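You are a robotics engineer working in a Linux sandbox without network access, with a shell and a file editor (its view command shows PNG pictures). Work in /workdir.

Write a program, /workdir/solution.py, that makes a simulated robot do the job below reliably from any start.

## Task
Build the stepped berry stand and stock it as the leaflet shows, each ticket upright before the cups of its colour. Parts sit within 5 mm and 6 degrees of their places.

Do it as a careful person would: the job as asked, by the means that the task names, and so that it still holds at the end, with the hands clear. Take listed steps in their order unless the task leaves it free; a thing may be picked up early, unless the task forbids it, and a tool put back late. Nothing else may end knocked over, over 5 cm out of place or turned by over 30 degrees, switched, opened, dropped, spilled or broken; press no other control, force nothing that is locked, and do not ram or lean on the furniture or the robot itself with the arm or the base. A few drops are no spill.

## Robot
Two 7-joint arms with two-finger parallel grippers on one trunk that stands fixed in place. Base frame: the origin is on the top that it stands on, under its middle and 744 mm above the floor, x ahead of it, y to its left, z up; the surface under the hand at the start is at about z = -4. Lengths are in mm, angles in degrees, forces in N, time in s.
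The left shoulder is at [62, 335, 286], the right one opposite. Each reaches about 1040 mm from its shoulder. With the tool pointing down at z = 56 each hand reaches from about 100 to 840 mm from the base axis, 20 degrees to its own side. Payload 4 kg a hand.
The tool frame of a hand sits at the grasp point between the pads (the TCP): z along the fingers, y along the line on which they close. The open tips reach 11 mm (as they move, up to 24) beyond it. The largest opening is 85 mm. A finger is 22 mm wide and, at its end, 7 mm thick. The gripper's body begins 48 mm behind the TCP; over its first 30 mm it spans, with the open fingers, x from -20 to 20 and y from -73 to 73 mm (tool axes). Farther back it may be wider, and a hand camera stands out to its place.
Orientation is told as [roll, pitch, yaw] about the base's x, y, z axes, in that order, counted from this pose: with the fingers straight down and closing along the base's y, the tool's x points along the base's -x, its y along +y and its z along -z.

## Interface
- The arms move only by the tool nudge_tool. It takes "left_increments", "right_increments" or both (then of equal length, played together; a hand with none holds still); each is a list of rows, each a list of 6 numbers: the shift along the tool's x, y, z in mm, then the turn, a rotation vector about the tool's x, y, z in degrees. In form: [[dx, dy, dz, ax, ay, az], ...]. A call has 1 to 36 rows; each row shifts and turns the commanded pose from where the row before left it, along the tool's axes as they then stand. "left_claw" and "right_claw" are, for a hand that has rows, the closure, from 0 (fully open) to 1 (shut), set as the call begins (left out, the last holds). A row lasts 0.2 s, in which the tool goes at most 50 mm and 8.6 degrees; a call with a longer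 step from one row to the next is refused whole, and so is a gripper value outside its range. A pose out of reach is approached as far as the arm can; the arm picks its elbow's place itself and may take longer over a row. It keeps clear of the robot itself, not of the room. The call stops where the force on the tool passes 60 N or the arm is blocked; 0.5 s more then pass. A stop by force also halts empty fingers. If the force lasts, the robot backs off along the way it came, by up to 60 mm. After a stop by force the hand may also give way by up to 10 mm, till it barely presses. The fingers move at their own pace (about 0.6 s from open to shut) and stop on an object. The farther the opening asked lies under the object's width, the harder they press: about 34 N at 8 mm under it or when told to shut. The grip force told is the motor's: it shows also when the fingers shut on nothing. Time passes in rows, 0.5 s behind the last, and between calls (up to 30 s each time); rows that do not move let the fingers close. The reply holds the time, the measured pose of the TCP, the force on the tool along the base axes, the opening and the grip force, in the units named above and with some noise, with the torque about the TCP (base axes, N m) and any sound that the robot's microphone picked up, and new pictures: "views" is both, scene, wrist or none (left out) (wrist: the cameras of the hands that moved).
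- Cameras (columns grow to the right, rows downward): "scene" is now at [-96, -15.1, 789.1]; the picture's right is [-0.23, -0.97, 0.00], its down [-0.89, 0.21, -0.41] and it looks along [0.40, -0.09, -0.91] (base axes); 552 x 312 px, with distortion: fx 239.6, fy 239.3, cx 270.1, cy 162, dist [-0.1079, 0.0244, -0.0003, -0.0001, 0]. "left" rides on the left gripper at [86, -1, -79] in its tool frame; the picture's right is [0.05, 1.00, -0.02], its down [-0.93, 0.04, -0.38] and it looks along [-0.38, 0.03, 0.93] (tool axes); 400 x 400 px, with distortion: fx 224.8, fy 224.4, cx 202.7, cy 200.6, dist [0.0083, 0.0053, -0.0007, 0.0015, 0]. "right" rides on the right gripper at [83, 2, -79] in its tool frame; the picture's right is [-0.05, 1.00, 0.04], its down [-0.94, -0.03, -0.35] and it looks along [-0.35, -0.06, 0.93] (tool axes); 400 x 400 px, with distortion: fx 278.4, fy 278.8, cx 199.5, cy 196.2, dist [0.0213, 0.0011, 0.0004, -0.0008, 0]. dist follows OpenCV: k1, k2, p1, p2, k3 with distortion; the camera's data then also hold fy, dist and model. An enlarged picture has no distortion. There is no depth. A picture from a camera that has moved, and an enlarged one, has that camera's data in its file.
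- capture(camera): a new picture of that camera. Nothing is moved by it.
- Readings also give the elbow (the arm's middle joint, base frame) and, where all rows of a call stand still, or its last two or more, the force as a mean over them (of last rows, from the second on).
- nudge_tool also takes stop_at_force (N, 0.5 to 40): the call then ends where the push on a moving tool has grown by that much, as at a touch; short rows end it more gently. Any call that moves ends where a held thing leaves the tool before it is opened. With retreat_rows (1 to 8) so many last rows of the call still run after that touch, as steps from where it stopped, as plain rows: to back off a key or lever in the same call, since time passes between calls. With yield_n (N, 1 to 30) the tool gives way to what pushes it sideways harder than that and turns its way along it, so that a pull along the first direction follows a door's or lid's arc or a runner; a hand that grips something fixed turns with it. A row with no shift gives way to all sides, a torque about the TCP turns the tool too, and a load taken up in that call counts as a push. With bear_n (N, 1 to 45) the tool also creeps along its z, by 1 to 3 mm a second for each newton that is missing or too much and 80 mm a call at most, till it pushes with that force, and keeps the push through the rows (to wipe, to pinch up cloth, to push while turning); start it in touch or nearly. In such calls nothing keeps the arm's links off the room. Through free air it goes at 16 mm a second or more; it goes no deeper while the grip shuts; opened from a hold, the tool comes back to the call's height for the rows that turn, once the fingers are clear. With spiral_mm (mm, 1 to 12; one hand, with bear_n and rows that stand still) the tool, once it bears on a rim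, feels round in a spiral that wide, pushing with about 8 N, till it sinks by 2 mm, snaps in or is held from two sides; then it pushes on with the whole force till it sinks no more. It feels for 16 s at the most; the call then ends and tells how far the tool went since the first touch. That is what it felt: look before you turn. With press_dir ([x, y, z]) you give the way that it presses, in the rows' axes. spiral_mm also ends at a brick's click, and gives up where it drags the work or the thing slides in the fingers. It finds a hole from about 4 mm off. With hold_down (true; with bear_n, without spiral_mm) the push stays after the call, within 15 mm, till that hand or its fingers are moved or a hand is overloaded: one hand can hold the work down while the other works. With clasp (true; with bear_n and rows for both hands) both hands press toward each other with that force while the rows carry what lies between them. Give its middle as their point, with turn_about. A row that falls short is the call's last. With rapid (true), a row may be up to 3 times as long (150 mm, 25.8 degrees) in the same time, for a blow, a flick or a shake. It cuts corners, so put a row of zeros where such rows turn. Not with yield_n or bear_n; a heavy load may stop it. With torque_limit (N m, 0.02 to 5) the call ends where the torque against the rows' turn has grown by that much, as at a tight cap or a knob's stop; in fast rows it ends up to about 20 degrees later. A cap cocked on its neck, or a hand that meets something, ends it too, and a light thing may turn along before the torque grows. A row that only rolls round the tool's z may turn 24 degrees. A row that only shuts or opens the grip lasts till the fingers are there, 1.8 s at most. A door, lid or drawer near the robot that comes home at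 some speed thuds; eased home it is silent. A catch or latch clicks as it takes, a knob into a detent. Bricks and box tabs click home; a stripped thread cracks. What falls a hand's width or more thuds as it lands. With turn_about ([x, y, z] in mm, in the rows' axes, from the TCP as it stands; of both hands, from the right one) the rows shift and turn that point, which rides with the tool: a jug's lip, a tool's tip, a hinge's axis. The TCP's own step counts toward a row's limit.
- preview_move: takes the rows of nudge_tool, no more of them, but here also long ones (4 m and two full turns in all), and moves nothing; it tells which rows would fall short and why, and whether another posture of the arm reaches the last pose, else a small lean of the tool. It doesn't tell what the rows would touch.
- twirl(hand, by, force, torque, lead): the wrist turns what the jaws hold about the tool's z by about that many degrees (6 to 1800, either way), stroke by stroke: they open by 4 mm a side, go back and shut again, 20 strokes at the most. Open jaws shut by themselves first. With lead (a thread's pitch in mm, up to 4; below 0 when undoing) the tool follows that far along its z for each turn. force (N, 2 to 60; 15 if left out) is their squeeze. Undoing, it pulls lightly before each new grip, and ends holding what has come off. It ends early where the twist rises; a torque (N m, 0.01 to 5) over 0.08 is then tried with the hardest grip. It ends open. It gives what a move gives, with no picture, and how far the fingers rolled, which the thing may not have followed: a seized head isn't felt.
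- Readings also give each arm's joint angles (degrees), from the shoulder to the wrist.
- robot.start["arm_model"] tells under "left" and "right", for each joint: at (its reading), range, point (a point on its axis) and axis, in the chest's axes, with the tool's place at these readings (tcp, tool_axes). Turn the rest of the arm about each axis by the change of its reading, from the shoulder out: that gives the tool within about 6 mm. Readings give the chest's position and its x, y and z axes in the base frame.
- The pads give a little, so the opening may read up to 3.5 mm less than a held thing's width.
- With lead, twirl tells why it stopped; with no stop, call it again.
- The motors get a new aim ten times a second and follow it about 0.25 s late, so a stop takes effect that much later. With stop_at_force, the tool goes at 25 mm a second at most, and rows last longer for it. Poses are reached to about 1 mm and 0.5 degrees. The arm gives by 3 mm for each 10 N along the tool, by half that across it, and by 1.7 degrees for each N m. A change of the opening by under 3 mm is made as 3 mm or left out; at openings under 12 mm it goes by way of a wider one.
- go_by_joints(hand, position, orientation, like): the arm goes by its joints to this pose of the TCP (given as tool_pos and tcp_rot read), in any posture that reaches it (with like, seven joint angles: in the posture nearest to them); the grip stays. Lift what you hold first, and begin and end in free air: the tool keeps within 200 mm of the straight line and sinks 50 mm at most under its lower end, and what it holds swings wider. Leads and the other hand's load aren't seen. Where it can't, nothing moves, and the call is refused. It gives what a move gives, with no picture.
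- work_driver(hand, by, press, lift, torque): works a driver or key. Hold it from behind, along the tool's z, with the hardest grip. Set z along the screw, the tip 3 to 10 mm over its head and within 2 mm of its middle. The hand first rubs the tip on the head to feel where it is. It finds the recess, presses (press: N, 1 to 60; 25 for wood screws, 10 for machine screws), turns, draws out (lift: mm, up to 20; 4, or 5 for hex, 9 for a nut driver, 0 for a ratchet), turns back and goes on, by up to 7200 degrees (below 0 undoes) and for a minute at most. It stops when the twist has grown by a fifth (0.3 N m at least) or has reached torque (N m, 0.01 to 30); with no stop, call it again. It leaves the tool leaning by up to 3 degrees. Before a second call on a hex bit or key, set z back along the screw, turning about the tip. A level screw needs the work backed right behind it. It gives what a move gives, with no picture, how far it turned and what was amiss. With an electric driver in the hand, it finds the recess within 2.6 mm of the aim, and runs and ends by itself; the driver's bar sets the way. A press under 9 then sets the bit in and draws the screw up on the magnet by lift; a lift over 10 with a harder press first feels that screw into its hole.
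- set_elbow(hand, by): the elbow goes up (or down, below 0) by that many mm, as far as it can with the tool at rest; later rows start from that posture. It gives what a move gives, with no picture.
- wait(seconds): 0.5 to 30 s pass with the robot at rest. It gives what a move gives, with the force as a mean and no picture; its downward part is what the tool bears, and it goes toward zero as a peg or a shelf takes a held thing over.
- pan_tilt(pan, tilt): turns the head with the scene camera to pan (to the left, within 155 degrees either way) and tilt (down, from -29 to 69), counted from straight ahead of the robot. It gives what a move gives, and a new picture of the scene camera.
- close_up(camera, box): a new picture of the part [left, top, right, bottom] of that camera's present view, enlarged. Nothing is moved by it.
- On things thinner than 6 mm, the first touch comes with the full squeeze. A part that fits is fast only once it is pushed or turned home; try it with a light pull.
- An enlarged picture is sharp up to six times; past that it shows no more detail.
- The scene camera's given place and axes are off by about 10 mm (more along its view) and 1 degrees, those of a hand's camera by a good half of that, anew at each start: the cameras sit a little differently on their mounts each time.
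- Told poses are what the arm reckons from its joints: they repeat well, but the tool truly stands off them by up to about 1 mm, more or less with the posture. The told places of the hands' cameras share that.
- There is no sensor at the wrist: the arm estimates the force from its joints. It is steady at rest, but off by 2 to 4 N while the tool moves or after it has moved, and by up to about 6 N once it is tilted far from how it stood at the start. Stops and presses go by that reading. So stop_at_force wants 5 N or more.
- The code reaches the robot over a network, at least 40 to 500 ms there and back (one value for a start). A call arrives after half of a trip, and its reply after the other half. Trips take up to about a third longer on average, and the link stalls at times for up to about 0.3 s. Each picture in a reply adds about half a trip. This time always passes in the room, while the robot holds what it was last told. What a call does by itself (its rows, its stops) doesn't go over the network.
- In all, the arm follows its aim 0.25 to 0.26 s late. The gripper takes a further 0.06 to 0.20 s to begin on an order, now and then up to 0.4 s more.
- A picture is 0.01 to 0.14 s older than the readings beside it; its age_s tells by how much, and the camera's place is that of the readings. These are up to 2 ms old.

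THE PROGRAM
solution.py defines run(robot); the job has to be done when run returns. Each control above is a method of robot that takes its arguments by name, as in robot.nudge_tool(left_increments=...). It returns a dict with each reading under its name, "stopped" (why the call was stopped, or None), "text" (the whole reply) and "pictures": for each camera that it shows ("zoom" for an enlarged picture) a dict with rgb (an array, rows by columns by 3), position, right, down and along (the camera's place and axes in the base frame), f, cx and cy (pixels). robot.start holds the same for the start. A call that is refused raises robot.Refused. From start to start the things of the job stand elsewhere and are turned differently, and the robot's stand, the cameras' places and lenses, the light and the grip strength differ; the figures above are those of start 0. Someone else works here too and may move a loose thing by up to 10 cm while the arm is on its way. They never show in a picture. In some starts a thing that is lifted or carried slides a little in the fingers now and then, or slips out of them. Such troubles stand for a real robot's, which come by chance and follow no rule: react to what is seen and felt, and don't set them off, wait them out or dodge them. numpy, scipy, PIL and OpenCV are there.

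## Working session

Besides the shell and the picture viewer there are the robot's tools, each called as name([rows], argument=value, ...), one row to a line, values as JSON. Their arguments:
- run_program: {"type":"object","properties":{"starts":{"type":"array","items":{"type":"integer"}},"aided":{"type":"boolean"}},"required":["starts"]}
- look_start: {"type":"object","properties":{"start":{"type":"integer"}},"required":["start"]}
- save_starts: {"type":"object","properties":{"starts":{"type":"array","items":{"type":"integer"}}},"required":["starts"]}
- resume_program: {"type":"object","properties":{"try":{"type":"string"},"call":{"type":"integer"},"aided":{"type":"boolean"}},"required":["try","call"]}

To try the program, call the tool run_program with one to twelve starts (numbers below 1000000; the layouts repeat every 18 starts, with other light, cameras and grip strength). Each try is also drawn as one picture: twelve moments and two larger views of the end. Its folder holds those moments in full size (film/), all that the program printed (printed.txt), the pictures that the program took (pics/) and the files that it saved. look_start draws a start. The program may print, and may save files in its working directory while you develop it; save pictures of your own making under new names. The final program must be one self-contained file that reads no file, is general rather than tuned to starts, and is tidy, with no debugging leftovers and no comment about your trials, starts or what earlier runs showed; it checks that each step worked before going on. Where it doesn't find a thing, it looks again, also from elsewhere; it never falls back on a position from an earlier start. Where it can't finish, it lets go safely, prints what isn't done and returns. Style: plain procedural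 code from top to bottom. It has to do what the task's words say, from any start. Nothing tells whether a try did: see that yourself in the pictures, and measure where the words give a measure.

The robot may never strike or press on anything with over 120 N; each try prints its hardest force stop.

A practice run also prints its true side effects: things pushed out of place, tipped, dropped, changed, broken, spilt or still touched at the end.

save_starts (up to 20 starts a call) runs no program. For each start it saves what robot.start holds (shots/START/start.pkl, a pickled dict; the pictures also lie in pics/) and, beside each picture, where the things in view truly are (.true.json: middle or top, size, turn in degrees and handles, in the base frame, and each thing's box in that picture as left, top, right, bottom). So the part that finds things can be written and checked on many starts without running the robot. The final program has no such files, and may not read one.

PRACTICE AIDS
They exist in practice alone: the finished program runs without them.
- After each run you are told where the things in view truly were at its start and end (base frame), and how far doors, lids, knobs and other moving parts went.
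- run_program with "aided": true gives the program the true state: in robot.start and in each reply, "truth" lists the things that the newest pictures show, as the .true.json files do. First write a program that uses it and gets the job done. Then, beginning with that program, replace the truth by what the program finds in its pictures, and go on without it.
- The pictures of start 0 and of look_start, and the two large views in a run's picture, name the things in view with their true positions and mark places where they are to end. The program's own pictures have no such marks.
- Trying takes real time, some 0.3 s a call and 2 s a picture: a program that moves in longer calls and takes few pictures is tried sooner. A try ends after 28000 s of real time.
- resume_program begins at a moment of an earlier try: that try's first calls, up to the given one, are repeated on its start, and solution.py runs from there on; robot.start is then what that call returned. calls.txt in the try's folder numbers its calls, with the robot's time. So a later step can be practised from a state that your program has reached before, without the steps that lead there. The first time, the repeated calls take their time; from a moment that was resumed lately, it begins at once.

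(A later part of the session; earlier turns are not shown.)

```bash
cd /workdir && wc -l src/*.py dev/*.py && cat src/00_head.py src/10_geom.py src/20_shapes.py src/25_clear.py
```

```text
    49 src/00_head.py
   148 src/10_geom.py
   177 src/20_shapes.py
    71 src/25_clear.py
   121 src/30_see.py
   221 src/40_act.py
   213 src/50_find.py
   125 src/60_survey.py
    77 src/70_plan.py
   163 src/75_move_parts.py
    87 src/80_world.py
    50 dev/geo.py
    24 dev/geo2.py
    30 dev/kin0.py
    14 dev/mont.py
    47 dev/off.py
    18 dev/ortho.py
    11 dev/p1.py
    33 dev/quiet.py
    20 dev/rect0.py
    15 dev/t0.py
    38 dev/t1.py
    47 dev/t2.py
    19 dev/t3.py
    10 dev/t4.py
    48 dev/t5.py
     9 dev/v0.py
     8 dev/v1.py
    47 dev/v2.py
    11 dev/v3.py
    26 dev/v4.py
    24 dev/v5.py
     8 dev/v6.py
    14 dev/v7.py
    26 dev/x_base.py
  2049 total
"""Builds the stepped berry stand and stocks it as the leaflet shows.

Lengths are in mm and angles in degrees. A pose is a 4 x 4 matrix in the base frame.
"""
from types import SimpleNamespace

import cv2
import numpy as np
from scipy import ndimage
from scipy.sparse.csgraph import dijkstra
from scipy.spatial.transform import Rotation

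HANDS = ("left", "right")
X, Y, Z = np.eye(3)
DOWN = np.diag([-1.0, 1.0, -1.0, 1.0])
PARKED = np.array([0.0, -22.0, 0.0, 80.0, 0.0, 65.0, 0.0])
HOVER, LIFT = 100, 55  # how far off the tool waits before a grip, and how high it lifts
SPARE, SLACK = 15, 7  # how much wider than a thing the fingers open to take it and to leave it

# Proportions of the kit; its size is measured. A part's origin is the middle of its foot, x runs along it.
# The plinth's ticket rail lies toward -y, a side's highest step toward +x.
PLINTH = SimpleNamespace(length=288, width=240, height=21.8, groove_x=123.2, groove_y=10.9, groove_length=198,
                         groove_width=12.85, rail_y=-108.5, rail_length=218.6, rail_width=17.8, rail_top=33.8, pitch=73.55,
                         slot_length=57.25, slot_width=4.85, groove_floor=4, slot_floor=22)
SIDE = SimpleNamespace(run=65.45, thickness=11.9, low=37.7, rise=31.7, peg_radius=3.9, peg_height=16)
TREAD = SimpleNamespace(length=274, width=53.6, height=12.9, hole_x=123.1, hole_radius=4.4, pitch=73.4, pocket_radius=19.75,
                        pocket_floor=4)
TICKET = SimpleNamespace(length=55.55, thickness=3.97, height=39.7)
CUP = SimpleNamespace(foot_radius=17.4, neck_radius=22.6, neck=43.5, rim_radius=23.7, rim=45.8, mouth_radius=21.7, height=65.3)
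RACK = SimpleNamespace(floor=4, depth=16)
LEAFLET = SimpleNamespace(width=438, height=310, slope=60)
# How far under a part's width the fingers close, how deep its seat is, and how far above the seat's floor it is let go.
SQUEEZE = {"side": 8, "tread": 8, "cup": 4.8, "ticket": 4}
ENTRY = {"side": 18, "tread": 16, "cup": 9, "ticket": 12}
LET_GO = {"side": 0, "tread": 0, "cup": 0, "ticket": 4}

# Weights of red, green and blue that rise across an edge toward the named surface.
BRIGHT = np.array([0.33, 0.34, 0.33])
WOODEN = np.array([1.0, 0.0, -1.0])
CHALKY = np.array([0.0, 0.3, 0.7])
COLOURS = {"red": np.array([0.8, -0.8, 0.0]), "green": np.array([-0.7, 1.5, -0.8]), "blue": np.array([-0.6, -0.5, 1.1])}
# Hue, its leeway and the least saturation of a paint, in the plane of log(red / green) and log(green / blue).
PAINTS = {"wood": (46, 34, 0.12), "red": (-6, 24, 0.35), "green": (118, 34, 0.18), "blue": (-110, 32, 0.15)}


class Trouble(Exception):
    """A step did not work out."""


# ---------------------------------------------------------------- poses

def shift(x=0.0, y=0.0, z=0.0):
    pose = np.eye(4)
    pose[:3, 3] = x, y, z
    return pose


def turn(axis, angle):
    """Pose, or array of poses, turned about an axis through the origin."""
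    angle = np.radians(np.asarray(angle, float))[..., None, None]
    cross = np.zeros((4, 4))
    cross[:3, :3] = np.cross(np.eye(3), axis)
    return np.eye(4) + np.sin(angle) * cross + (1 - np.cos(angle)) * (cross @ cross)


def twist(values):
    """Pose from a shift and a rotation vector."""
    pose = shift(*values[:3])
    pose[:3, :3] = cv2.Rodrigues(np.radians(np.asarray(values[3:6], float)))[0]
    return pose


def rotation_vector(pose):
    return Rotation.from_matrix(pose[..., :3, :3]).as_rotvec(degrees=True)


def inverse(pose):
    return np.linalg.inv(pose)


def apply(pose, points):
    points = np.asarray(points, float)
    if pose.ndim == 2:
        return points @ pose[:3, :3].T + pose[:3, 3]
    return points @ pose[..., :3, :3].swapaxes(-1, -2) + pose[..., None, :3, 3]


def length(vectors):
    return np.linalg.norm(vectors, axis=-1)


def unit(vectors):
    return vectors / np.maximum(length(vectors), 1e-9)[..., None]


def wrap(angle):
    return (angle + 180.0) % 360.0 - 180.0


def bearing(x, y):
    return np.degrees(np.arctan2(y, x))


def yaw_of(pose):
    return bearing(pose[0, 0], pose[1, 0])


def tilt_of(pose):
    return np.degrees(np.arccos(np.clip(pose[2, 2], -1, 1)))


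def gap(a, b):
    """Distance and angle between two poses."""
    return length(a[:3, 3] - b[:3, 3]), length(rotation_vector(inverse(a) @ b))


def between(a, b, share):
    pose = a @ twist(np.r_[0, 0, 0, rotation_vector(inverse(a) @ b) * share])
    pose[:3, 3] += (b[:3, 3] - a[:3, 3]) * share
    return pose


# ---------------------------------------------------------------- arm kinematics

def chain(arm, joints):
    """Tool poses, joint places and joint axes for rows of joint angles."""
    joints = np.atleast_2d(joints)
    pose = np.tile(arm.chest, (len(joints), 1, 1))
    places, axes = [], []
    for i, (point, axis) in enumerate(zip(arm.points, arm.axes)):
        places.append(pose[:, :3, :3] @ point + pose[:, :3, 3])
        axes.append(pose[:, :3, :3] @ axis)
        link = turn(axis, joints[:, i] - arm.at[i])
        link[:, :3, 3] = point - link[:, :3, :3] @ point
        pose = pose @ link
    return pose @ arm.tool, np.stack(places, 1), np.stack(axes, 1)


def read_arm(start, hand):
    model = start["arm_model"][hand]
    chest, tool = shift(*start["chest position"]), shift(*model["tcp"])
    chest[:3, :3] = Rotation.from_matrix(np.array(start["chest axes"]).T).as_matrix()
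    tool[:3, :3] = Rotation.from_matrix(np.array(model["tool_axes"]).T).as_matrix()
    arm = SimpleNamespace(chest=chest, tool=tool, at=np.array(model["at"]), limits=np.array(model["range"]),
                          points=np.array(model["point"]), axes=unit(np.array(model["axis"])))
    arm.upright, places, axes = (value[0] for value in chain(arm, np.zeros(7)))
    arm.signs = np.sign(axes @ (Y + Z))
    arm.shoulder = np.r_[places[0, :2], places[1, 2]]
    arm.links = np.diff([places[1, 2], places[3, 2], places[5, 2], arm.upright[2, 3]])
    return arm


def follow(arm, joints, poses, rounds=3):
    """Least joint motion that brings the tool to nearby poses, and whether it gets there."""
    joints = np.array(np.atleast_2d(joints), float)
    for _ in range(rounds + 1):
        tool, places, axes = chain(arm, joints)
        miss = np.c_[(poses[..., :3, 3] - tool[:, :3, 3]) / 1000,
                     np.radians(rotation_vector(poses[..., :3, :3] @ tool[:, :3, :3].swapaxes(1, 2)))]
        rates = np.concatenate([np.cross(axes, tool[:, None, :3, 3] - places) / 1000, axes], 2)
        step = rates @ np.linalg.solve(rates.swapaxes(1, 2) @ rates + 1e-5 * np.eye(6), miss[..., None])
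        joints += np.clip(np.degrees(step[..., 0]), -20, 20)
    return joints, length(miss) < 1.5e-3


def postures(arm, poses, swivels):
    """Joint angles for tool poses, the elbow swung from its highest place by the given angles."""
    upper, fore, hand = arm.links
    reach = poses[:, :3, 3] - hand * poses[:, :3, 2] - arm.shoulder
    span = np.clip(length(reach), 1.1 * (upper - fore), 0.999 * (upper + fore))
    along = unit(reach)
    side = unit(np.cross(Z, along))
    out = (upper ** 2 - fore ** 2 + span ** 2) / (2 * span)
    swivels = np.radians(swivels)[:, None]
    elbow = along * out[:, None] + np.sqrt(upper ** 2 - out ** 2)[:, None] * (
        np.cos(swivels) * np.cross(along, side) + np.sin(swivels) * side)
    sense = np.where((elbow[:, :2] * along[:, :2]).sum(1) < 0, -1.0, 1.0)
    frame = np.tile(np.eye(4), (len(poses), 1, 1))
    joints = []
    for link, sign in ((elbow, sense), (along * span[:, None] - elbow, 1.0), (poses[:, :3, 2], None)):
        x, y, z = np.einsum("nij,ni->jn", frame[:, :3, :3], link)
        if sign is None:
            sign = np.where(x < -np.abs(y), -1.0, 1.0)
        joints += [bearing(sign * x, sign * y), sign * bearing(z, np.hypot(x, y))]
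        frame = frame @ turn(Z, joints[-2]) @ turn(Y, joints[-1])
    rest = frame[:, :3, :3].swapaxes(1, 2) @ poses[:, :3, :3] @ arm.upright[:3, :3].T
    joints.append(bearing(rest[:, 0, 0], rest[:, 1, 0]))
    joints, reached = follow(arm, np.stack(joints, 1) * arm.signs, poses, 2)
    return wrap(joints), reached


def joint_room(arm, joints):
    """Degrees left to the nearest joint limit; a nearly straight elbow counts as one."""
    room = np.minimum(joints - arm.limits[:, 0], arm.limits[:, 1] - joints).min(-1)
    return np.minimum(room, joints[..., 3] - 14)


# ---------------------------------------------------------------- shapes of the parts

def block(low, high, rounding=0.0):
    """A box with rounded edges as one row: axes, middle, half sizes, rounding."""
    low, high = np.asarray(low, float), np.asarray(high, float)
    return np.r_[np.eye(3).ravel(), (low + high) / 2, np.abs(high - low) / 2 - rounding, rounding]


def rod(a, b, radius):
    along = unit(np.subtract(b, a))
    side = unit(np.cross(along, np.eye(3)[np.argmin(np.abs(along))]))
    return np.r_[side, np.cross(along, side), along, np.add(a, b) / 2, 0, 0, length(np.subtract(b, a)) / 2, radius]


def moved(blocks, pose, scale=1.0):
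    blocks = np.reshape(blocks, (-1, 16))
    axes = blocks[:, :9].reshape(-1, 3, 3) @ pose[:3, :3].T
    return np.c_[axes.reshape(-1, 9), apply(pose, blocks[:, 9:12] * scale), blocks[:, 12:] * scale]


def within_blocks(points, blocks):
    """Coordinates of points in the axes of each block."""
    axes = blocks[:, :9].reshape(-1, 3, 3)
    local = points @ axes.reshape(-1, 3).T - np.einsum("nij,nj->ni", axes, blocks[:, 9:12]).ravel()
    return local.reshape(*points.shape[:-1], -1, 3)


def oblong(x, y, z, size_x, size_y):
    return np.array([[-1, -1, 0], [1, -1, 0], [1, 1, 0], [-1, 1, 0]]) * [size_x / 2, size_y / 2, 0] + [x, y, z]


def circle(x, y, z, radius, count=32):
    angle = np.arange(count) * 2 * np.pi / count
    return np.c_[x + radius * np.cos(angle), y + radius * np.sin(angle), np.full(count, z)]


def edge(a, b, inner, outer, tint, spacing):
    """Samples of an edge that shows while the face on its left is seen and the other is not.

    A row holds the place, the edge's direction, the two faces' normals and the colour weights.
    """
    count = max(1, round(length(b - a) / spacing))
    share = (np.arange(count)[:, None] + 1) / (count + 1)
    return np.c_[a + (b - a) * share, np.tile(np.r_[unit(b - a), inner, outer, tint], (count, 1))]


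def solid_edges(low, high, tint, spacing, parts="low high wall"):
    """Outline samples of the solid between two rings that run anticlockwise as seen from beyond the second."""
    up = unit(high.mean(0) - low.mean(0))
    walls = unit(np.cross(np.roll(low, -1, 0) - low, high - low))
    rows = []
    for i, wall in enumerate(walls):
        j = (i + 1) % len(walls)
        for part, a, b, other in (("low", low[i], low[j], -up), ("high", high[j], high[i], up),
                                  ("wall", low[j], high[j], walls[j])):
            if part in parts:
                rows += [edge(a, b, wall, other, tint, spacing), edge(b, a, other, wall, tint, spacing)]
    return np.vstack(rows)


def ring_edges(ring, tint, spacing):
    """Samples of a patch or hole on an upward face."""
    return np.vstack([edge(a, b, Z, -Z, tint, spacing) for a, b in zip(ring, np.roll(ring, -1, 0))])


def plinth_shape():
    p = PLINTH
    edges = [solid_edges(oblong(0, 0, 0, p.length, p.width), oblong(0, 0, p.height, p.length, p.width), WOODEN, 14),
             ring_edges(oblong(0, p.rail_y, p.rail_top, p.rail_length, p.rail_width), BRIGHT, 10)]
    for i in (-1, 1):
        edges.append(ring_edges(oblong(i * p.groove_x, p.groove_y, p.height, p.groove_width, p.groove_length), -BRIGHT, 5))
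    for i in (-1, 0, 1):
        edges.append(ring_edges(oblong(i * p.pitch, p.rail_y, p.rail_top, p.slot_length, p.slot_width), -BRIGHT, 6))
    blocks = [block([-p.length / 2, -p.width / 2, 0], [p.length / 2, p.width / 2, p.height]),
              block([-p.rail_length / 2, p.rail_y - p.rail_width / 2, 0],
                    [p.rail_length / 2, p.rail_y + p.rail_width / 2, p.rail_top])]
    return np.vstack(edges), np.array(blocks), np.vstack([circle(0, 0, p.height, 100, 8), oblong(0, 0, p.height, 200, 200)])


def side_shape():
    s = SIDE
    profile, edges, blocks = [[-1.5 * s.run, 0, 0]], [], []
    for i in range(3):
        x, top = (i - 1) * s.run, s.low + i * s.rise
        profile += [[x - s.run / 2, 0, top], [x + s.run / 2, 0, top]]
        edges.append(solid_edges(circle(x, 0, top, s.peg_radius, 16), circle(x, 0, top + 0.75 * s.peg_height, s.peg_radius, 16),
                                 WOODEN, 3, "wall"))
        blocks += [block([x - s.run / 2, -s.thickness / 2, 0], [1.5 * s.run, s.thickness / 2, top]),
                   block([x - 2.7, -2.7, top], [x + 2.7, 2.7, top + s.peg_height])]
    profile = np.array(profile + [[1.5 * s.run, 0, 0]])
    edges.append(solid_edges(profile - Y * s.thickness / 2, profile + Y * s.thickness / 2, CHALKY, 4))
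    spots = [[(i - 1) * s.run + x, 0, s.low + i * s.rise - z] for i in range(3) for x, z in ((-24, 7), (-12, 1), (12, 1), (24, 7))]
    return np.vstack(edges), np.array(blocks), np.array(spots)


def tread_shape():
    t = TREAD
    edges = [solid_edges(oblong(0, 0, 0, t.length, t.width), oblong(0, 0, t.height, t.length, t.width), WOODEN, 8)]
    edges += [ring_edges(circle(i * t.pitch, 0, t.height, t.pocket_radius), -BRIGHT, 8) for i in (-1, 0, 1)]
    edges += [ring_edges(circle(i * t.hole_x, 0, t.height, t.hole_radius, 16), -BRIGHT, 8) for i in (-1, 1)]
    blocks = [block([-t.length / 2, -t.width / 2, 0], [t.length / 2, t.width / 2, t.height])]
    return np.vstack(edges), np.array(blocks), np.vstack([oblong(0, 0, t.height, x, 34) for x in (74, 200, 254)])


def ticket_shape(tint):
    t = TICKET
    edges = solid_edges(oblong(0, 0, 0, t.length, t.thickness), oblong(0, 0, t.height, t.length, t.thickness), tint, 2)
    blocks = [block([-t.length / 2, -t.thickness / 2, 0], [t.length / 2, t.thickness / 2, t.height])]
    return edges, np.array(blocks), np.array([[x, 0, z] for x in (-22, -18, 18, 22) for z in (20, 36)])


def cup_shape(tint):
    c = CUP
    collar = circle(0, 0, c.neck, c.rim_radius, 48)
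    edges = [solid_edges(circle(0, 0, 0, c.foot_radius), circle(0, 0, c.neck, c.neck_radius), tint, 3, "low wall"),
             solid_edges(collar, circle(0, 0, c.rim, c.rim_radius, 48), BRIGHT, 8, "low high"),
             ring_edges(circle(0, 0, c.rim, c.mouth_radius, 48), -BRIGHT, 8)]
    spots = np.vstack([circle(0, 0, z, radius, 8) for z, radius in ((2, 15), (25, 18), (49, 18), (58, 9))])
    return np.vstack(edges), np.array([block([-14, -14, c.rim], [14, 14, 0.93 * c.height])]), spots


def leaflet_shape():
    size = LEAFLET.width, LEAFLET.height
    blocks = [block([-size[0] / 2, 0, -6], [size[0] / 2, size[1], 0])]
    return ring_edges(oblong(0, size[1] / 2, 0, *size), BRIGHT, 12), np.array(blocks), oblong(0, size[1] / 2, 0, *np.subtract(size, 50))


def new_thing(kind, pose=None, colour=None):
    """A thing has edges to fit, spots that show its paint, a core that hides its own edges and blocks to keep clear of."""
    shape, paint = {"plinth": (plinth_shape, "wood"), "side": (side_shape, "white"), "tread": (tread_shape, "wood"),
                    "ticket": (ticket_shape, colour), "cup": (cup_shape, colour), "leaflet": (leaflet_shape, "white")}[kind]
    edges, core, spots = shape(COLOURS[colour]) if colour else shape()
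    blocks = np.array([rod(8 * Z, (CUP.rim + 1) * Z, CUP.rim_radius)]) if kind == "cup" else core
    return SimpleNamespace(kind=kind, colour=colour, name=f"{colour or ''} {kind}".strip(), pose=pose, edges=edges,
                           spots=spots, paint=paint, core=core, blocks=blocks, seat=None, sunk=RACK.depth * (kind in ("side", "ticket")))


# ---------------------------------------------------------------- shape of the robot

def tip_reach(opening):
    """How far the finger tips stand out beyond the tool's middle."""
    return 24 - 57 * (1 - np.sqrt(1 - ((opening / 2 - 6) / 57) ** 2))


def hand_blocks(opening):
    """Five blocks for the body and the camera, then those of the fingers."""
    tip, half = tip_reach(opening), opening / 2
    blocks = [block([-20, -64 - opening / 10, -105], [20, 64 + opening / 10, -56], 8),
              block([-38, -40, -200], [38, 40, -96], 20),
              block([-54, -17, -121], [-30, 17, -82]),
              block([64, -17, -116], [103, 17, -78], 8),
              block([36, -48, -170], [81, 48, -136], 6)]
    for sign in (-1, 1):
        blocks += [block([-11, sign * half, tip - 38], [11, sign * (half + 7), tip]),
                   block([-11, sign * half, tip - 40], [11, sign * (half + 13.5), tip - 6])]
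        root, knuckle, back, heel, crank = [1, sign, 1] * np.array([
            [0, 13, -77], [0, half + 8, tip - 45], [0, half + 9, tip - 14], [0, half + 26, tip - 51],
            [0, 55 + opening / 11, -63 - opening / 4]])
        for a, b, width in ((root, knuckle, 19.5), (knuckle, heel, 14), (back, heel, 14), (heel, crank, 16)):
            link = block([-width, -length(b - a) / 2 - 6, -6], [width, length(b - a) / 2 + 6, 6], 4)
            blocks.append(moved(link, shift(*(a + b) / 2) @ turn(X, bearing(*(b - a)[1:])))[0])
    return np.array(blocks)


def arm_blocks(w, hand):
    arm = w.arms[hand]
    tool, places, _ = (value[0] for value in chain(arm, w.reading[hand + "_joint angles"]))
    bones = [arm.shoulder * [1, 1, 0], arm.shoulder, places[3], places[5], places[6]]
    limbs = [rod(a, b, radius) for a, b, radius in zip(bones, bones[1:], (50, 60, 52, 44))]
    return np.vstack([limbs, moved(hand_blocks(w.reading[hand + "_width"]), tool)])


def mast_blocks():
    return np.array([block([-50, -50, -60], [50, 50, 34], 20), block([-75, -28, 20], [72, 28, 88], 4),
                     rod([0, 0, 70], [-160, 0, 780], 22), rod([-160, 0, 790], [-110, 0, 790], 75)])


# ---------------------------------------------------------------- clearance

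def beads(blocks, size):
    """Balls (place, radius) that cover the surfaces of blocks."""
    found = []
    for b in blocks:
        half = b[12:15] + b[15]
        radius = min(half.min(), max(size, b[15]))
        inner = half - radius
        grid = np.stack(np.meshgrid(*[np.linspace(-h, h, int(np.ceil(2 * h / (1.3 * max(radius, size)))) + 1) for h in inner]),
                        -1).reshape(-1, 3)
        grid = grid[(np.abs(grid) >= inner - 1e-6).any(1)]
        found.append(np.c_[grid @ b[:9].reshape(3, 3) + b[9:12], np.full(len(grid), radius)])
    return np.vstack(found)


def clearance(points, radii, blocks):
    """Least distance of each row of balls from the blocks."""
    least = np.full(len(points), 200.0)
    if not len(points) or not len(blocks):
        return least
    middles = points.mean(1)
    spans = (length(points - middles[:, None]) + radii).max(1)
    rough = length(np.maximum(np.abs(within_blocks(middles, blocks)) - blocks[:, 12:15], 0)) - blocks[:, 15]
    for b, near in zip(blocks, rough.T - spans < 60):
        if near.any():
            over = np.abs((points[near] - b[9:12]) @ b[:9].reshape(3, 3).T) - b[12:15]
            away = length(np.maximum(over, 0)) + np.minimum(over.max(-1), 0) - b[15] - radii
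            least[near] = np.minimum(least[near], away.min(1))
    return least


def swollen(blocks, by):
    return blocks + np.r_[np.zeros(15), by]


def other_hand(hand):
    return HANDS[hand == "left"]


def part_blocks(w, skip):
    return np.vstack([np.empty((0, 16))] + [moved(t.blocks, t.pose, w.scale) for t in w.things
                                            if t.pose is not None and not any(t is other for other in skip)])


def surroundings(w, skip=()):
    return np.vstack([block([-400, -1500, -500], [1500, 1500, w.table]), *w.room.values(), part_blocks(w, skip)])


def own_column(w, hand):
    shoulder = w.arms[hand].shoulder
    return np.array([rod(shoulder * [1, 1, 0], shoulder, 54), rod(shoulder - 40 * Z, shoulder, 72)])


def hand_room(w, hand, tools, balls, skip=()):
    """Clearance of balls that ride on the tool, for each of its poses."""
    blocks = np.vstack([surroundings(w, skip), swollen(arm_blocks(w, other_hand(hand)), 30), own_column(w, hand),
                        swollen(mast_blocks(), 6)])
    return clearance(apply(tools, balls[:, :3]), balls[:, 3], blocks)


def limb_room(w, hand, joints, skip=()):
    """Clearance of upper arm, forearm and wrist for each posture."""
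    _, places, _ = chain(w.arms[hand], joints)
    points = np.concatenate([np.linspace(places[:, a], places[:, b], count, axis=1)[:, first:]
                             for a, b, count, first in ((1, 3, 10, 3), (3, 5, 8, 1), (5, 6, 5, 1))], 1)
    blocks = np.vstack([surroundings(w, skip), swollen(arm_blocks(w, other_hand(hand)), 20), swollen(mast_blocks(), 20)])
    return np.minimum(clearance(points, np.repeat([58, 52, 42], [7, 7, 4]), blocks),
                      clearance(points[:, 12:], 44, own_column(w, hand)))
```

```bash
cd /workdir && cat src/30_see.py src/40_act.py
```

```text
# ---------------------------------------------------------------- fitting shapes to pictures

def lens(view, correction):
    """Matrix from the base frame to pixels; the correction is shift, turn and change of focal length in percent."""
    focal = view.focal * (1 + correction[6] / 100)
    inner = np.array([[focal, 0, view.middle[0], 0], [0, focal, view.middle[1], 0], [0, 0, 1, 0], [0, 0, 0, 1]])
    return inner @ inverse(view.pose @ twist(correction))


def lens_of(w, view):
    return lens(view, w.correction[view.camera])


def eye_of(w, view):
    return (view.pose @ twist(w.correction[view.camera]))[:3, 3]


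def project(matrix, points):
    seen = apply(matrix, points)
    return seen[..., :2] / np.maximum(seen[..., 2:], 1e-3) - 1e6 * (seen[..., 2:] < 10)


def on_level(w, view, pixels, level):
    """Where the rays through pixels meet a level plane."""
    pixels, eye = np.asarray(pixels, float), eye_of(w, view)
    rays = apply(inverse(lens_of(w, view)), np.concatenate([pixels, np.ones_like(pixels[..., :1])], -1)) - eye
    return eye + rays * (level - eye[2]) / np.minimum(rays[..., 2:], -1e-3)


def in_picture(view, pixels, border=3):
    return ((pixels > border) & (pixels < np.array(view.image.shape[1::-1]) - 1 - border)).all(-1)


def sample(image, pixels):
    flat = np.clip(pixels, -9, 9999).astype(np.float32).reshape(-1, 2)
    padded = np.resize(flat, (len(flat) // 1024 + 1, 1024, 2))
    values = cv2.remap(image, padded, None, cv2.INTER_LINEAR, borderMode=cv2.BORDER_REPLICATE)
    return values.reshape(-1, *image.shape[2:])[:len(flat)].reshape(*pixels.shape[:-1], *image.shape[2:])


def hidden(points, eye, blocks, margin):
    """Which points have a block between them and the eye."""
    if not len(points) or not len(blocks):
        return np.zeros(len(points), bool)
    start = within_blocks(points, blocks)
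    way = within_blocks(eye, blocks) - start + 1e-9
    half = blocks[:, 12:15] + blocks[:, 15:] + margin
    a, b = (-half - start) / way, (half - start) / way
    return (np.maximum(np.minimum(a, b).max(-1), 0) < np.minimum(np.maximum(a, b).min(-1), 0.9)).any(-1)


def sized(pose, scale):
    return pose @ np.diag([scale, scale, scale, 1.0])


def visible_edges(w, view, thing, pose):
    """The thing's edge samples that the view should show."""
    eye, placed = eye_of(w, view), sized(pose, w.scale)
    own_eye = apply(inverse(placed), eye)
    toward = unit(own_eye - thing.edges[:, :3])
    edges = thing.edges[((toward * thing.edges[:, 6:9]).sum(1) > 0) & ((toward * thing.edges[:, 9:12]).sum(1) <= 0)
                        & (np.abs((toward * thing.edges[:, 3:6]).sum(1)) < 0.96) & (thing.edges[:, 2] >= thing.sunk)]
    edges = edges[in_picture(view, project(lens_of(w, view) @ placed, edges[:, :3]))]
    points = apply(placed, edges[:, :3])
    return edges[~(hidden(edges[:, :3], own_eye, thing.core, -0.15) | hidden(points, eye, view.robot, 1.5)
                   | hidden(points, eye, part_blocks(w, [thing]), -0.3))]


def edge_pixels(matrix, edges):
    """Pixels of edge samples and the directions from them into their faces."""
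    pixels = project(matrix, edges[:, :3])
    along = unit(project(matrix, edges[:, :3] + 0.2 * edges[:, 3:6]) - pixels)
    return pixels, along[..., ::-1] * [1, -1]


def find_steps(view, pixels, inward, tints, reach):
    """Offset and strength of the colour step nearest to each expected edge point."""
    offsets = np.arange(-reach - 3, reach + 3.01, 0.5)
    sideways = inward[:, None, None, ::-1] * [1, -1] * np.array([-1.5, -0.5, 0.5, 1.5])[:, None]
    colours = sample(view.image, pixels[:, None, None] + inward[:, None, None] * offsets[:, None, None] + sideways).mean(2)
    slope = ndimage.gaussian_filter1d((colours * tints[:, None]).sum(-1), 1.8, axis=1, order=1) * 2
    slope /= colours.mean((1, 2))[:, None] + 15
    before, middle, after = slope[:, 4:-6], slope[:, 5:-5], slope[:, 6:-4]
    peaks = np.where((middle >= before) & (middle > after), np.maximum(middle, 0), 0)
    best = np.arange(len(pixels)), np.argmax(peaks / (1 + (offsets[5:-5] / reach) ** 2), 1)
    fine = 0.25 * (after[best] - before[best]) / np.maximum(2 * middle[best] - before[best] - after[best], 1e-9)
    return offsets[5:-5][best[1]] + np.clip(fine, -0.25, 0.25), peaks[best]


def fit(sights, matrices, spread, reaches, guess=0.0):
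    """Finds the unknowns that lay edge samples on the pictures' edges.

    sights pairs views with samples, matrices(unknowns) gives each pair's projection and spread says how far
    the unknowns may stray from zero. Returns them, their uncertainty and the share of samples found per pair.
    """
    spread = np.asarray(spread, float)
    values = guess + np.zeros(len(spread))
    for reach in reaches:
        found, weights = [], []
        for (view, edges), matrix in zip(sights, matrices(values)):
            pixels, inward = edge_pixels(matrix, edges)
            offset, strength = find_steps(view, pixels, inward, edges[:, 12:], reach)
            found.append((edges[:, :3], pixels + inward * offset[:, None], inward))
            weights.append(np.clip((strength - 0.008) / 0.05, 0, 1))
        weights = np.concatenate(weights)

        def misses(unknowns):
            return np.concatenate([((project(matrix, points) - pixels) * inward).sum(1)
                                   for (points, pixels, inward), matrix in zip(found, matrices(unknowns))])

        miss = misses(values)
        rates = np.stack([misses(values + 0.001 * step) - miss for step in np.diag(spread)], 1) / 0.001
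        for tolerance in reach * np.array([0.8, 0.5, 0.3, 0.25]):
            weighted = rates.T * (weights / (1 + (miss / tolerance) ** 2) ** 2 / (3 * tolerance) ** 2)
            doubt = np.linalg.inv(weighted @ rates + np.eye(len(spread)))
            step = -doubt @ (weighted @ miss + values / spread)
            values, miss = values + step * spread, miss + rates @ step
    good = np.split((np.abs(miss) < 1.2) & (weights > 0.1), np.cumsum([len(edges) for _, edges in sights])[:-1])
    return values, np.sqrt(np.diag(doubt)) * spread, np.array([hits.mean() for hits in good])


# ---------------------------------------------------------------- moving

def call(w, control, **arguments):
    try:
        reply = getattr(w.robot, control)(**arguments)
    except w.robot.Refused as refusal:
        raise Trouble(f"{control} was refused: {refusal}") from None
    if "left_tool_pos" in reply:
        w.reading = reply
        for hand, thing in w.held.items():
            if thing:
                thing.pose = tool_of(w, hand) @ w.hold[hand]
    return reply


def tool_of(w, hand):
    roll, pitch, yaw = w.reading[hand + "_tcp_rot"]
    return shift(*w.reading[hand + "_tool_pos"]) @ turn(Z, yaw) @ turn(Y, pitch) @ turn(X, roll) @ DOWN


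def joints_of(w, hand):
    return np.array(w.reading[hand + "_joint angles"])


def nudge(w, hand, rows, opening=None, **options):
    if opening is not None:
        options[hand + "_claw"] = float(np.clip(1 - opening / 85, 0, 1))
    return call(w, "nudge_tool", **{hand + "_increments": np.asarray(rows, float).tolist()}, **options)


def set_fingers(w, hand, opening):
    return nudge(w, hand, np.zeros((3, 6)), opening)[hand + "_width"]


def rows_between(start, goal, pace):
    distance, angle = gap(start, goal)
    count = min(34, int(max(distance / pace, angle / min(8.0, pace))) + 1)
    poses = np.array([between(start, goal, i / count) for i in range(count + 1)])
    steps = inverse(poses[:-1]) @ poses[1:]
    return np.c_[steps[:, :3, 3], rotation_vector(steps)]


def glide(w, hand, goal, pace=25, opening=None):
    """Moves the tool along a straight line and lets it settle."""
    reply = nudge(w, hand, np.vstack([rows_between(tool_of(w, hand), goal, pace), np.zeros((1, 6))]), opening)
    distance, angle = gap(tool_of(w, hand), goal)
    if reply["stopped"] or distance > 8 or angle > 3:
        raise Trouble(reply["stopped"] or f"the {hand} hand fell short")


def feel(w, hand, goal, pace):
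    """Moves the tool along a straight line until it touches something; tells whether it did."""
    rows = np.vstack([rows_between(tool_of(w, hand), goal, pace), np.zeros((1, 6))])
    return bool(nudge(w, hand, rows, stop_at_force=8)["stopped"])


def carried_balls(w, hand):
    blocks = hand_blocks(w.reading[hand + "_width"])
    if w.held[hand]:
        blocks = np.vstack([blocks, moved(w.held[hand].blocks, w.hold[hand], w.scale)])
    return beads(blocks, 14)


def posture_room(w, hand, joints):
    """Clearance of the whole arm with its load; the limbs need more of it than the hand."""
    skip = [w.held[hand]]
    return np.minimum(hand_room(w, hand, chain(w.arms[hand], joints)[0], carried_balls(w, hand), skip),
                      limb_room(w, hand, joints, skip) - 5)


def route(w, hand, goal):
    """Postures to pass on a clear way to the goal posture."""
    arm, start = w.arms[hand], joints_of(w, hand)
    ends = np.array([start, goal])
    end_tools, end_room = chain(arm, ends)[0], np.minimum(posture_room(w, hand, ends), 25)
    nodes = [ends]
    for way in (np.array([Z, Z]), unit(Z - 2 * end_tools[:, :3, 2])):
        joints = ends
        for rise in (50, 100, 150, 200):
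            tools = end_tools.copy()
            tools[:, :3, 3] += rise * way
            joints, reached = follow(arm, joints, tools)
            nodes.append(joints[reached])
    for share in (0, 0.33, 0.67, 1):
        first, *_, last = start + (goal - start) * share
        nodes += [[[first * keep, lean, 0, bend, 0, 180 - lean - bend, last]]
                  for keep in (1, 0.6) for lean, bend in ((-12, 115), (8, 100), (3, 86), (25, 70))]
    nodes.append((start + goal) / 2 + w.random.normal(size=(40, 7)) * [30, 20, 30, 20, 20, 25, 40] + [0, -10, 0, -10, 0, 10, 0])
    nodes = np.vstack(nodes)
    nodes = nodes[(np.arange(len(nodes)) < 2) | (joint_room(arm, nodes) > 3) & (posture_room(w, hand, nodes) > end_room.min() - 2)]
    costs = np.abs(nodes[:, None] - nodes).max(-1) + 0.3 * length(nodes[:, None] - nodes) + 25
    checked = set()
    for _ in range(400):
        before = dijkstra(costs, indices=1, return_predecessors=True)[1]
        if before[0] < 0:
            break
        path = [0]
        while path[-1] != 1:
            path.append(before[path[-1]])
        legs = [leg for leg in zip(path, path[1:]) if leg not in checked]
        if not legs:
            return nodes[path[1:]]
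        for a, b in legs:
            joints = np.linspace(nodes[a], nodes[b], int(costs[a, b] / 3))
            tools = chain(arm, joints)[0]
            away = length(tools[:, None, :3, 3] - end_tools[:, :3, 3])
            checked.add((a, b))
            if (posture_room(w, hand, joints) < np.minimum((end_room - 3 + away / 10).min(1), 22)).any():
                costs[a, b] = costs[b, a] = np.inf
    raise Trouble(f"no clear way for the {hand} arm")


def travel(w, hand, goal):
    """Takes the arm to a posture."""
    if np.abs(joints_of(w, hand) - goal).max() < 1:
        return
    for joints in route(w, hand, goal):
        tool = chain(w.arms[hand], joints)[0][0]
        reply = call(w, "go_by_joints", hand=hand, position=tool[:3, 3].tolist(), like=joints.tolist(),
                     orientation=Rotation.from_matrix((tool @ DOWN)[:3, :3]).as_euler("xyz", degrees=True).tolist())
        if reply["stopped"] or gap(tool_of(w, hand), tool)[0] > 10:
            raise Trouble(reply["stopped"] or f"the {hand} arm fell short")
    call(w, "wait", seconds=0.5)


def best_postures(w, hand, paths, skip=()):
    """For each row of tool poses, the best posture in which to begin it and its cost (infinite if there is none)."""
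    arm, swivels = w.arms[hand], np.array([0, 14, -14, 28, -28, 44, -44, 60, -60, 80, -80])
    poses = np.repeat(paths, len(swivels), 0)
    first, usable = postures(arm, poses[:, 0], np.tile(swivels, len(paths)))
    cost = np.where(usable, np.tile((swivels / 60) ** 2, len(paths)), np.inf)
    joints, worst = first.copy(), np.zeros(len(first))
    for i in range(paths.shape[1]):
        alive = np.flatnonzero(np.isfinite(cost))
        if not len(alive):
            break
        joints[alive], reached = follow(arm, joints[alive], poses[alive, i])
        slack, room = joint_room(arm, joints[alive]), limb_room(w, hand, joints[alive], skip)
        cost[alive[~reached | (slack < 3) | (room < 12)]] = np.inf
        strain = (np.maximum(1 - slack / 16, 0) ** 2 + np.maximum(1 - room / 50, 0) ** 2
                  + 0.3 * np.maximum(1 - np.abs(joints[alive, 5]) / 20, 0) ** 2)
        worst[alive] = np.maximum(worst[alive], 5 * strain)
    cost = (cost + worst).reshape(len(paths), -1)
    return first.reshape(len(paths), -1, 7)[np.arange(len(paths)), cost.argmin(1)], cost.min(1)


def visit(w, hand, tools, costs=0.0):
    """Takes the tool to whichever of the poses suits the arm best."""
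    joints, strain = best_postures(w, hand, tools[:, None], [w.held[hand]])
    strain += costs + np.abs(joints - joints_of(w, hand)).max(1) / 200
    strain[hand_room(w, hand, tools, carried_balls(w, hand), [w.held[hand]]) < 22] = np.inf
    if not np.isfinite(strain.min()):
        raise Trouble(f"the {hand} hand cannot get there")
    travel(w, hand, joints[strain.argmin()])


def back_off(w, hand):
    """Raises the hand a little, as far as that goes."""
    tool = tool_of(w, hand)
    if tool[2, 3] < 200:
        nudge(w, hand, rows_between(tool, shift(z=LIFT) @ tool, 15))


# ---------------------------------------------------------------- taking pictures

def camera_pose(picture):
    pose = shift(*picture["position"])
    pose[:3, :3] = Rotation.from_matrix(np.c_[picture["right"], picture["down"], picture["along"]]).as_matrix()
    return pose


def snap(w, camera, box=None):
    """An undistorted view, white balanced, with the robot's shape at that moment."""
    height, width = w.robot.start["pictures"][camera]["rgb"].shape[:2]
    box = [0, 0, width, height] if box is None else [int(value) for value in box]
    picture = call(w, "close_up", camera=camera, box=box)["pictures"]["zoom"]
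    return SimpleNamespace(camera=camera, pose=camera_pose(picture), focal=picture["f"],
                           middle=np.array([picture["cx"], picture["cy"]]), maps={},
                           image=(picture["rgb"] * w.balance[camera]).astype(np.float32),
                           robot=np.vstack([arm_blocks(w, "left"), arm_blocks(w, "right"), mast_blocks()[:-1]]))


def snap_at(w, camera, points):
    """An enlarged view that frames the points as far as the camera sees them."""
    data = w.robot.start["pictures"][camera]
    pose = w.head if camera == "scene" else tool_of(w, camera) @ w.mount[camera]
    seen = apply(inverse(pose @ twist(w.correction[camera])), points)
    flat = np.clip(seen[:, :2] / np.maximum(seen[:, 2:], 1), -1.5, 1.5)
    radius = (flat ** 2).sum(1, keepdims=True)
    size = np.array(data["rgb"].shape[1::-1])
    first, second = data.get("dist", (0, 0))[:2]
    pixels = np.clip(flat * (1 + first * radius + second * radius ** 2) * data["f"] + [data["cx"], data["cy"]], 0, size)
    span = size * np.clip((np.ptp(pixels, axis=0) / size).max(), 0.22, 1)
    corner = np.clip((pixels.min(0) + pixels.max(0) - span) / 2, 0, size - span)
    return snap(w, camera, np.r_[corner, corner + span])


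def turn_head(w, pan, tilt):
    w.head = camera_pose(call(w, "pan_tilt", pan=float(pan), tilt=float(tilt))["pictures"]["scene"])


def stitched(tiles):
    """One view from enlarged views that were taken from the same place."""
    focal = tiles[0].focal
    middle = np.max([tile.middle * focal / tile.focal for tile in tiles], 0)
    size = middle + np.max([(tile.image.shape[1::-1] - tile.middle) * focal / tile.focal for tile in tiles], 0)
    total = 0
    for tile in tiles:
        zoom = focal / tile.focal
        weight = np.outer(*[np.hanning(count) for count in tile.image.shape[:2]])[..., None] ** 2 + 1e-6
        total += cv2.warpAffine((np.dstack([tile.image, np.ones_like(weight)]) * weight).astype(np.float32),
                                np.c_[zoom * np.eye(2), middle - zoom * tile.middle], tuple(size.astype(int)))
    return SimpleNamespace(**{**vars(tiles[0]), "middle": middle, "image": total[..., :3] / np.maximum(total[..., 3:], 1e-12)})


def panorama(w):
    size = np.array(w.robot.start["pictures"]["scene"]["rgb"].shape[1::-1])
    corners = [np.array([x, y]) for y in (0, 0.32, 0.64) for x in (0, 0.32, 0.64)]
    return stitched([snap(w, "scene", np.r_[corner * size, (corner + 0.36) * size]) for corner in corners])
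```

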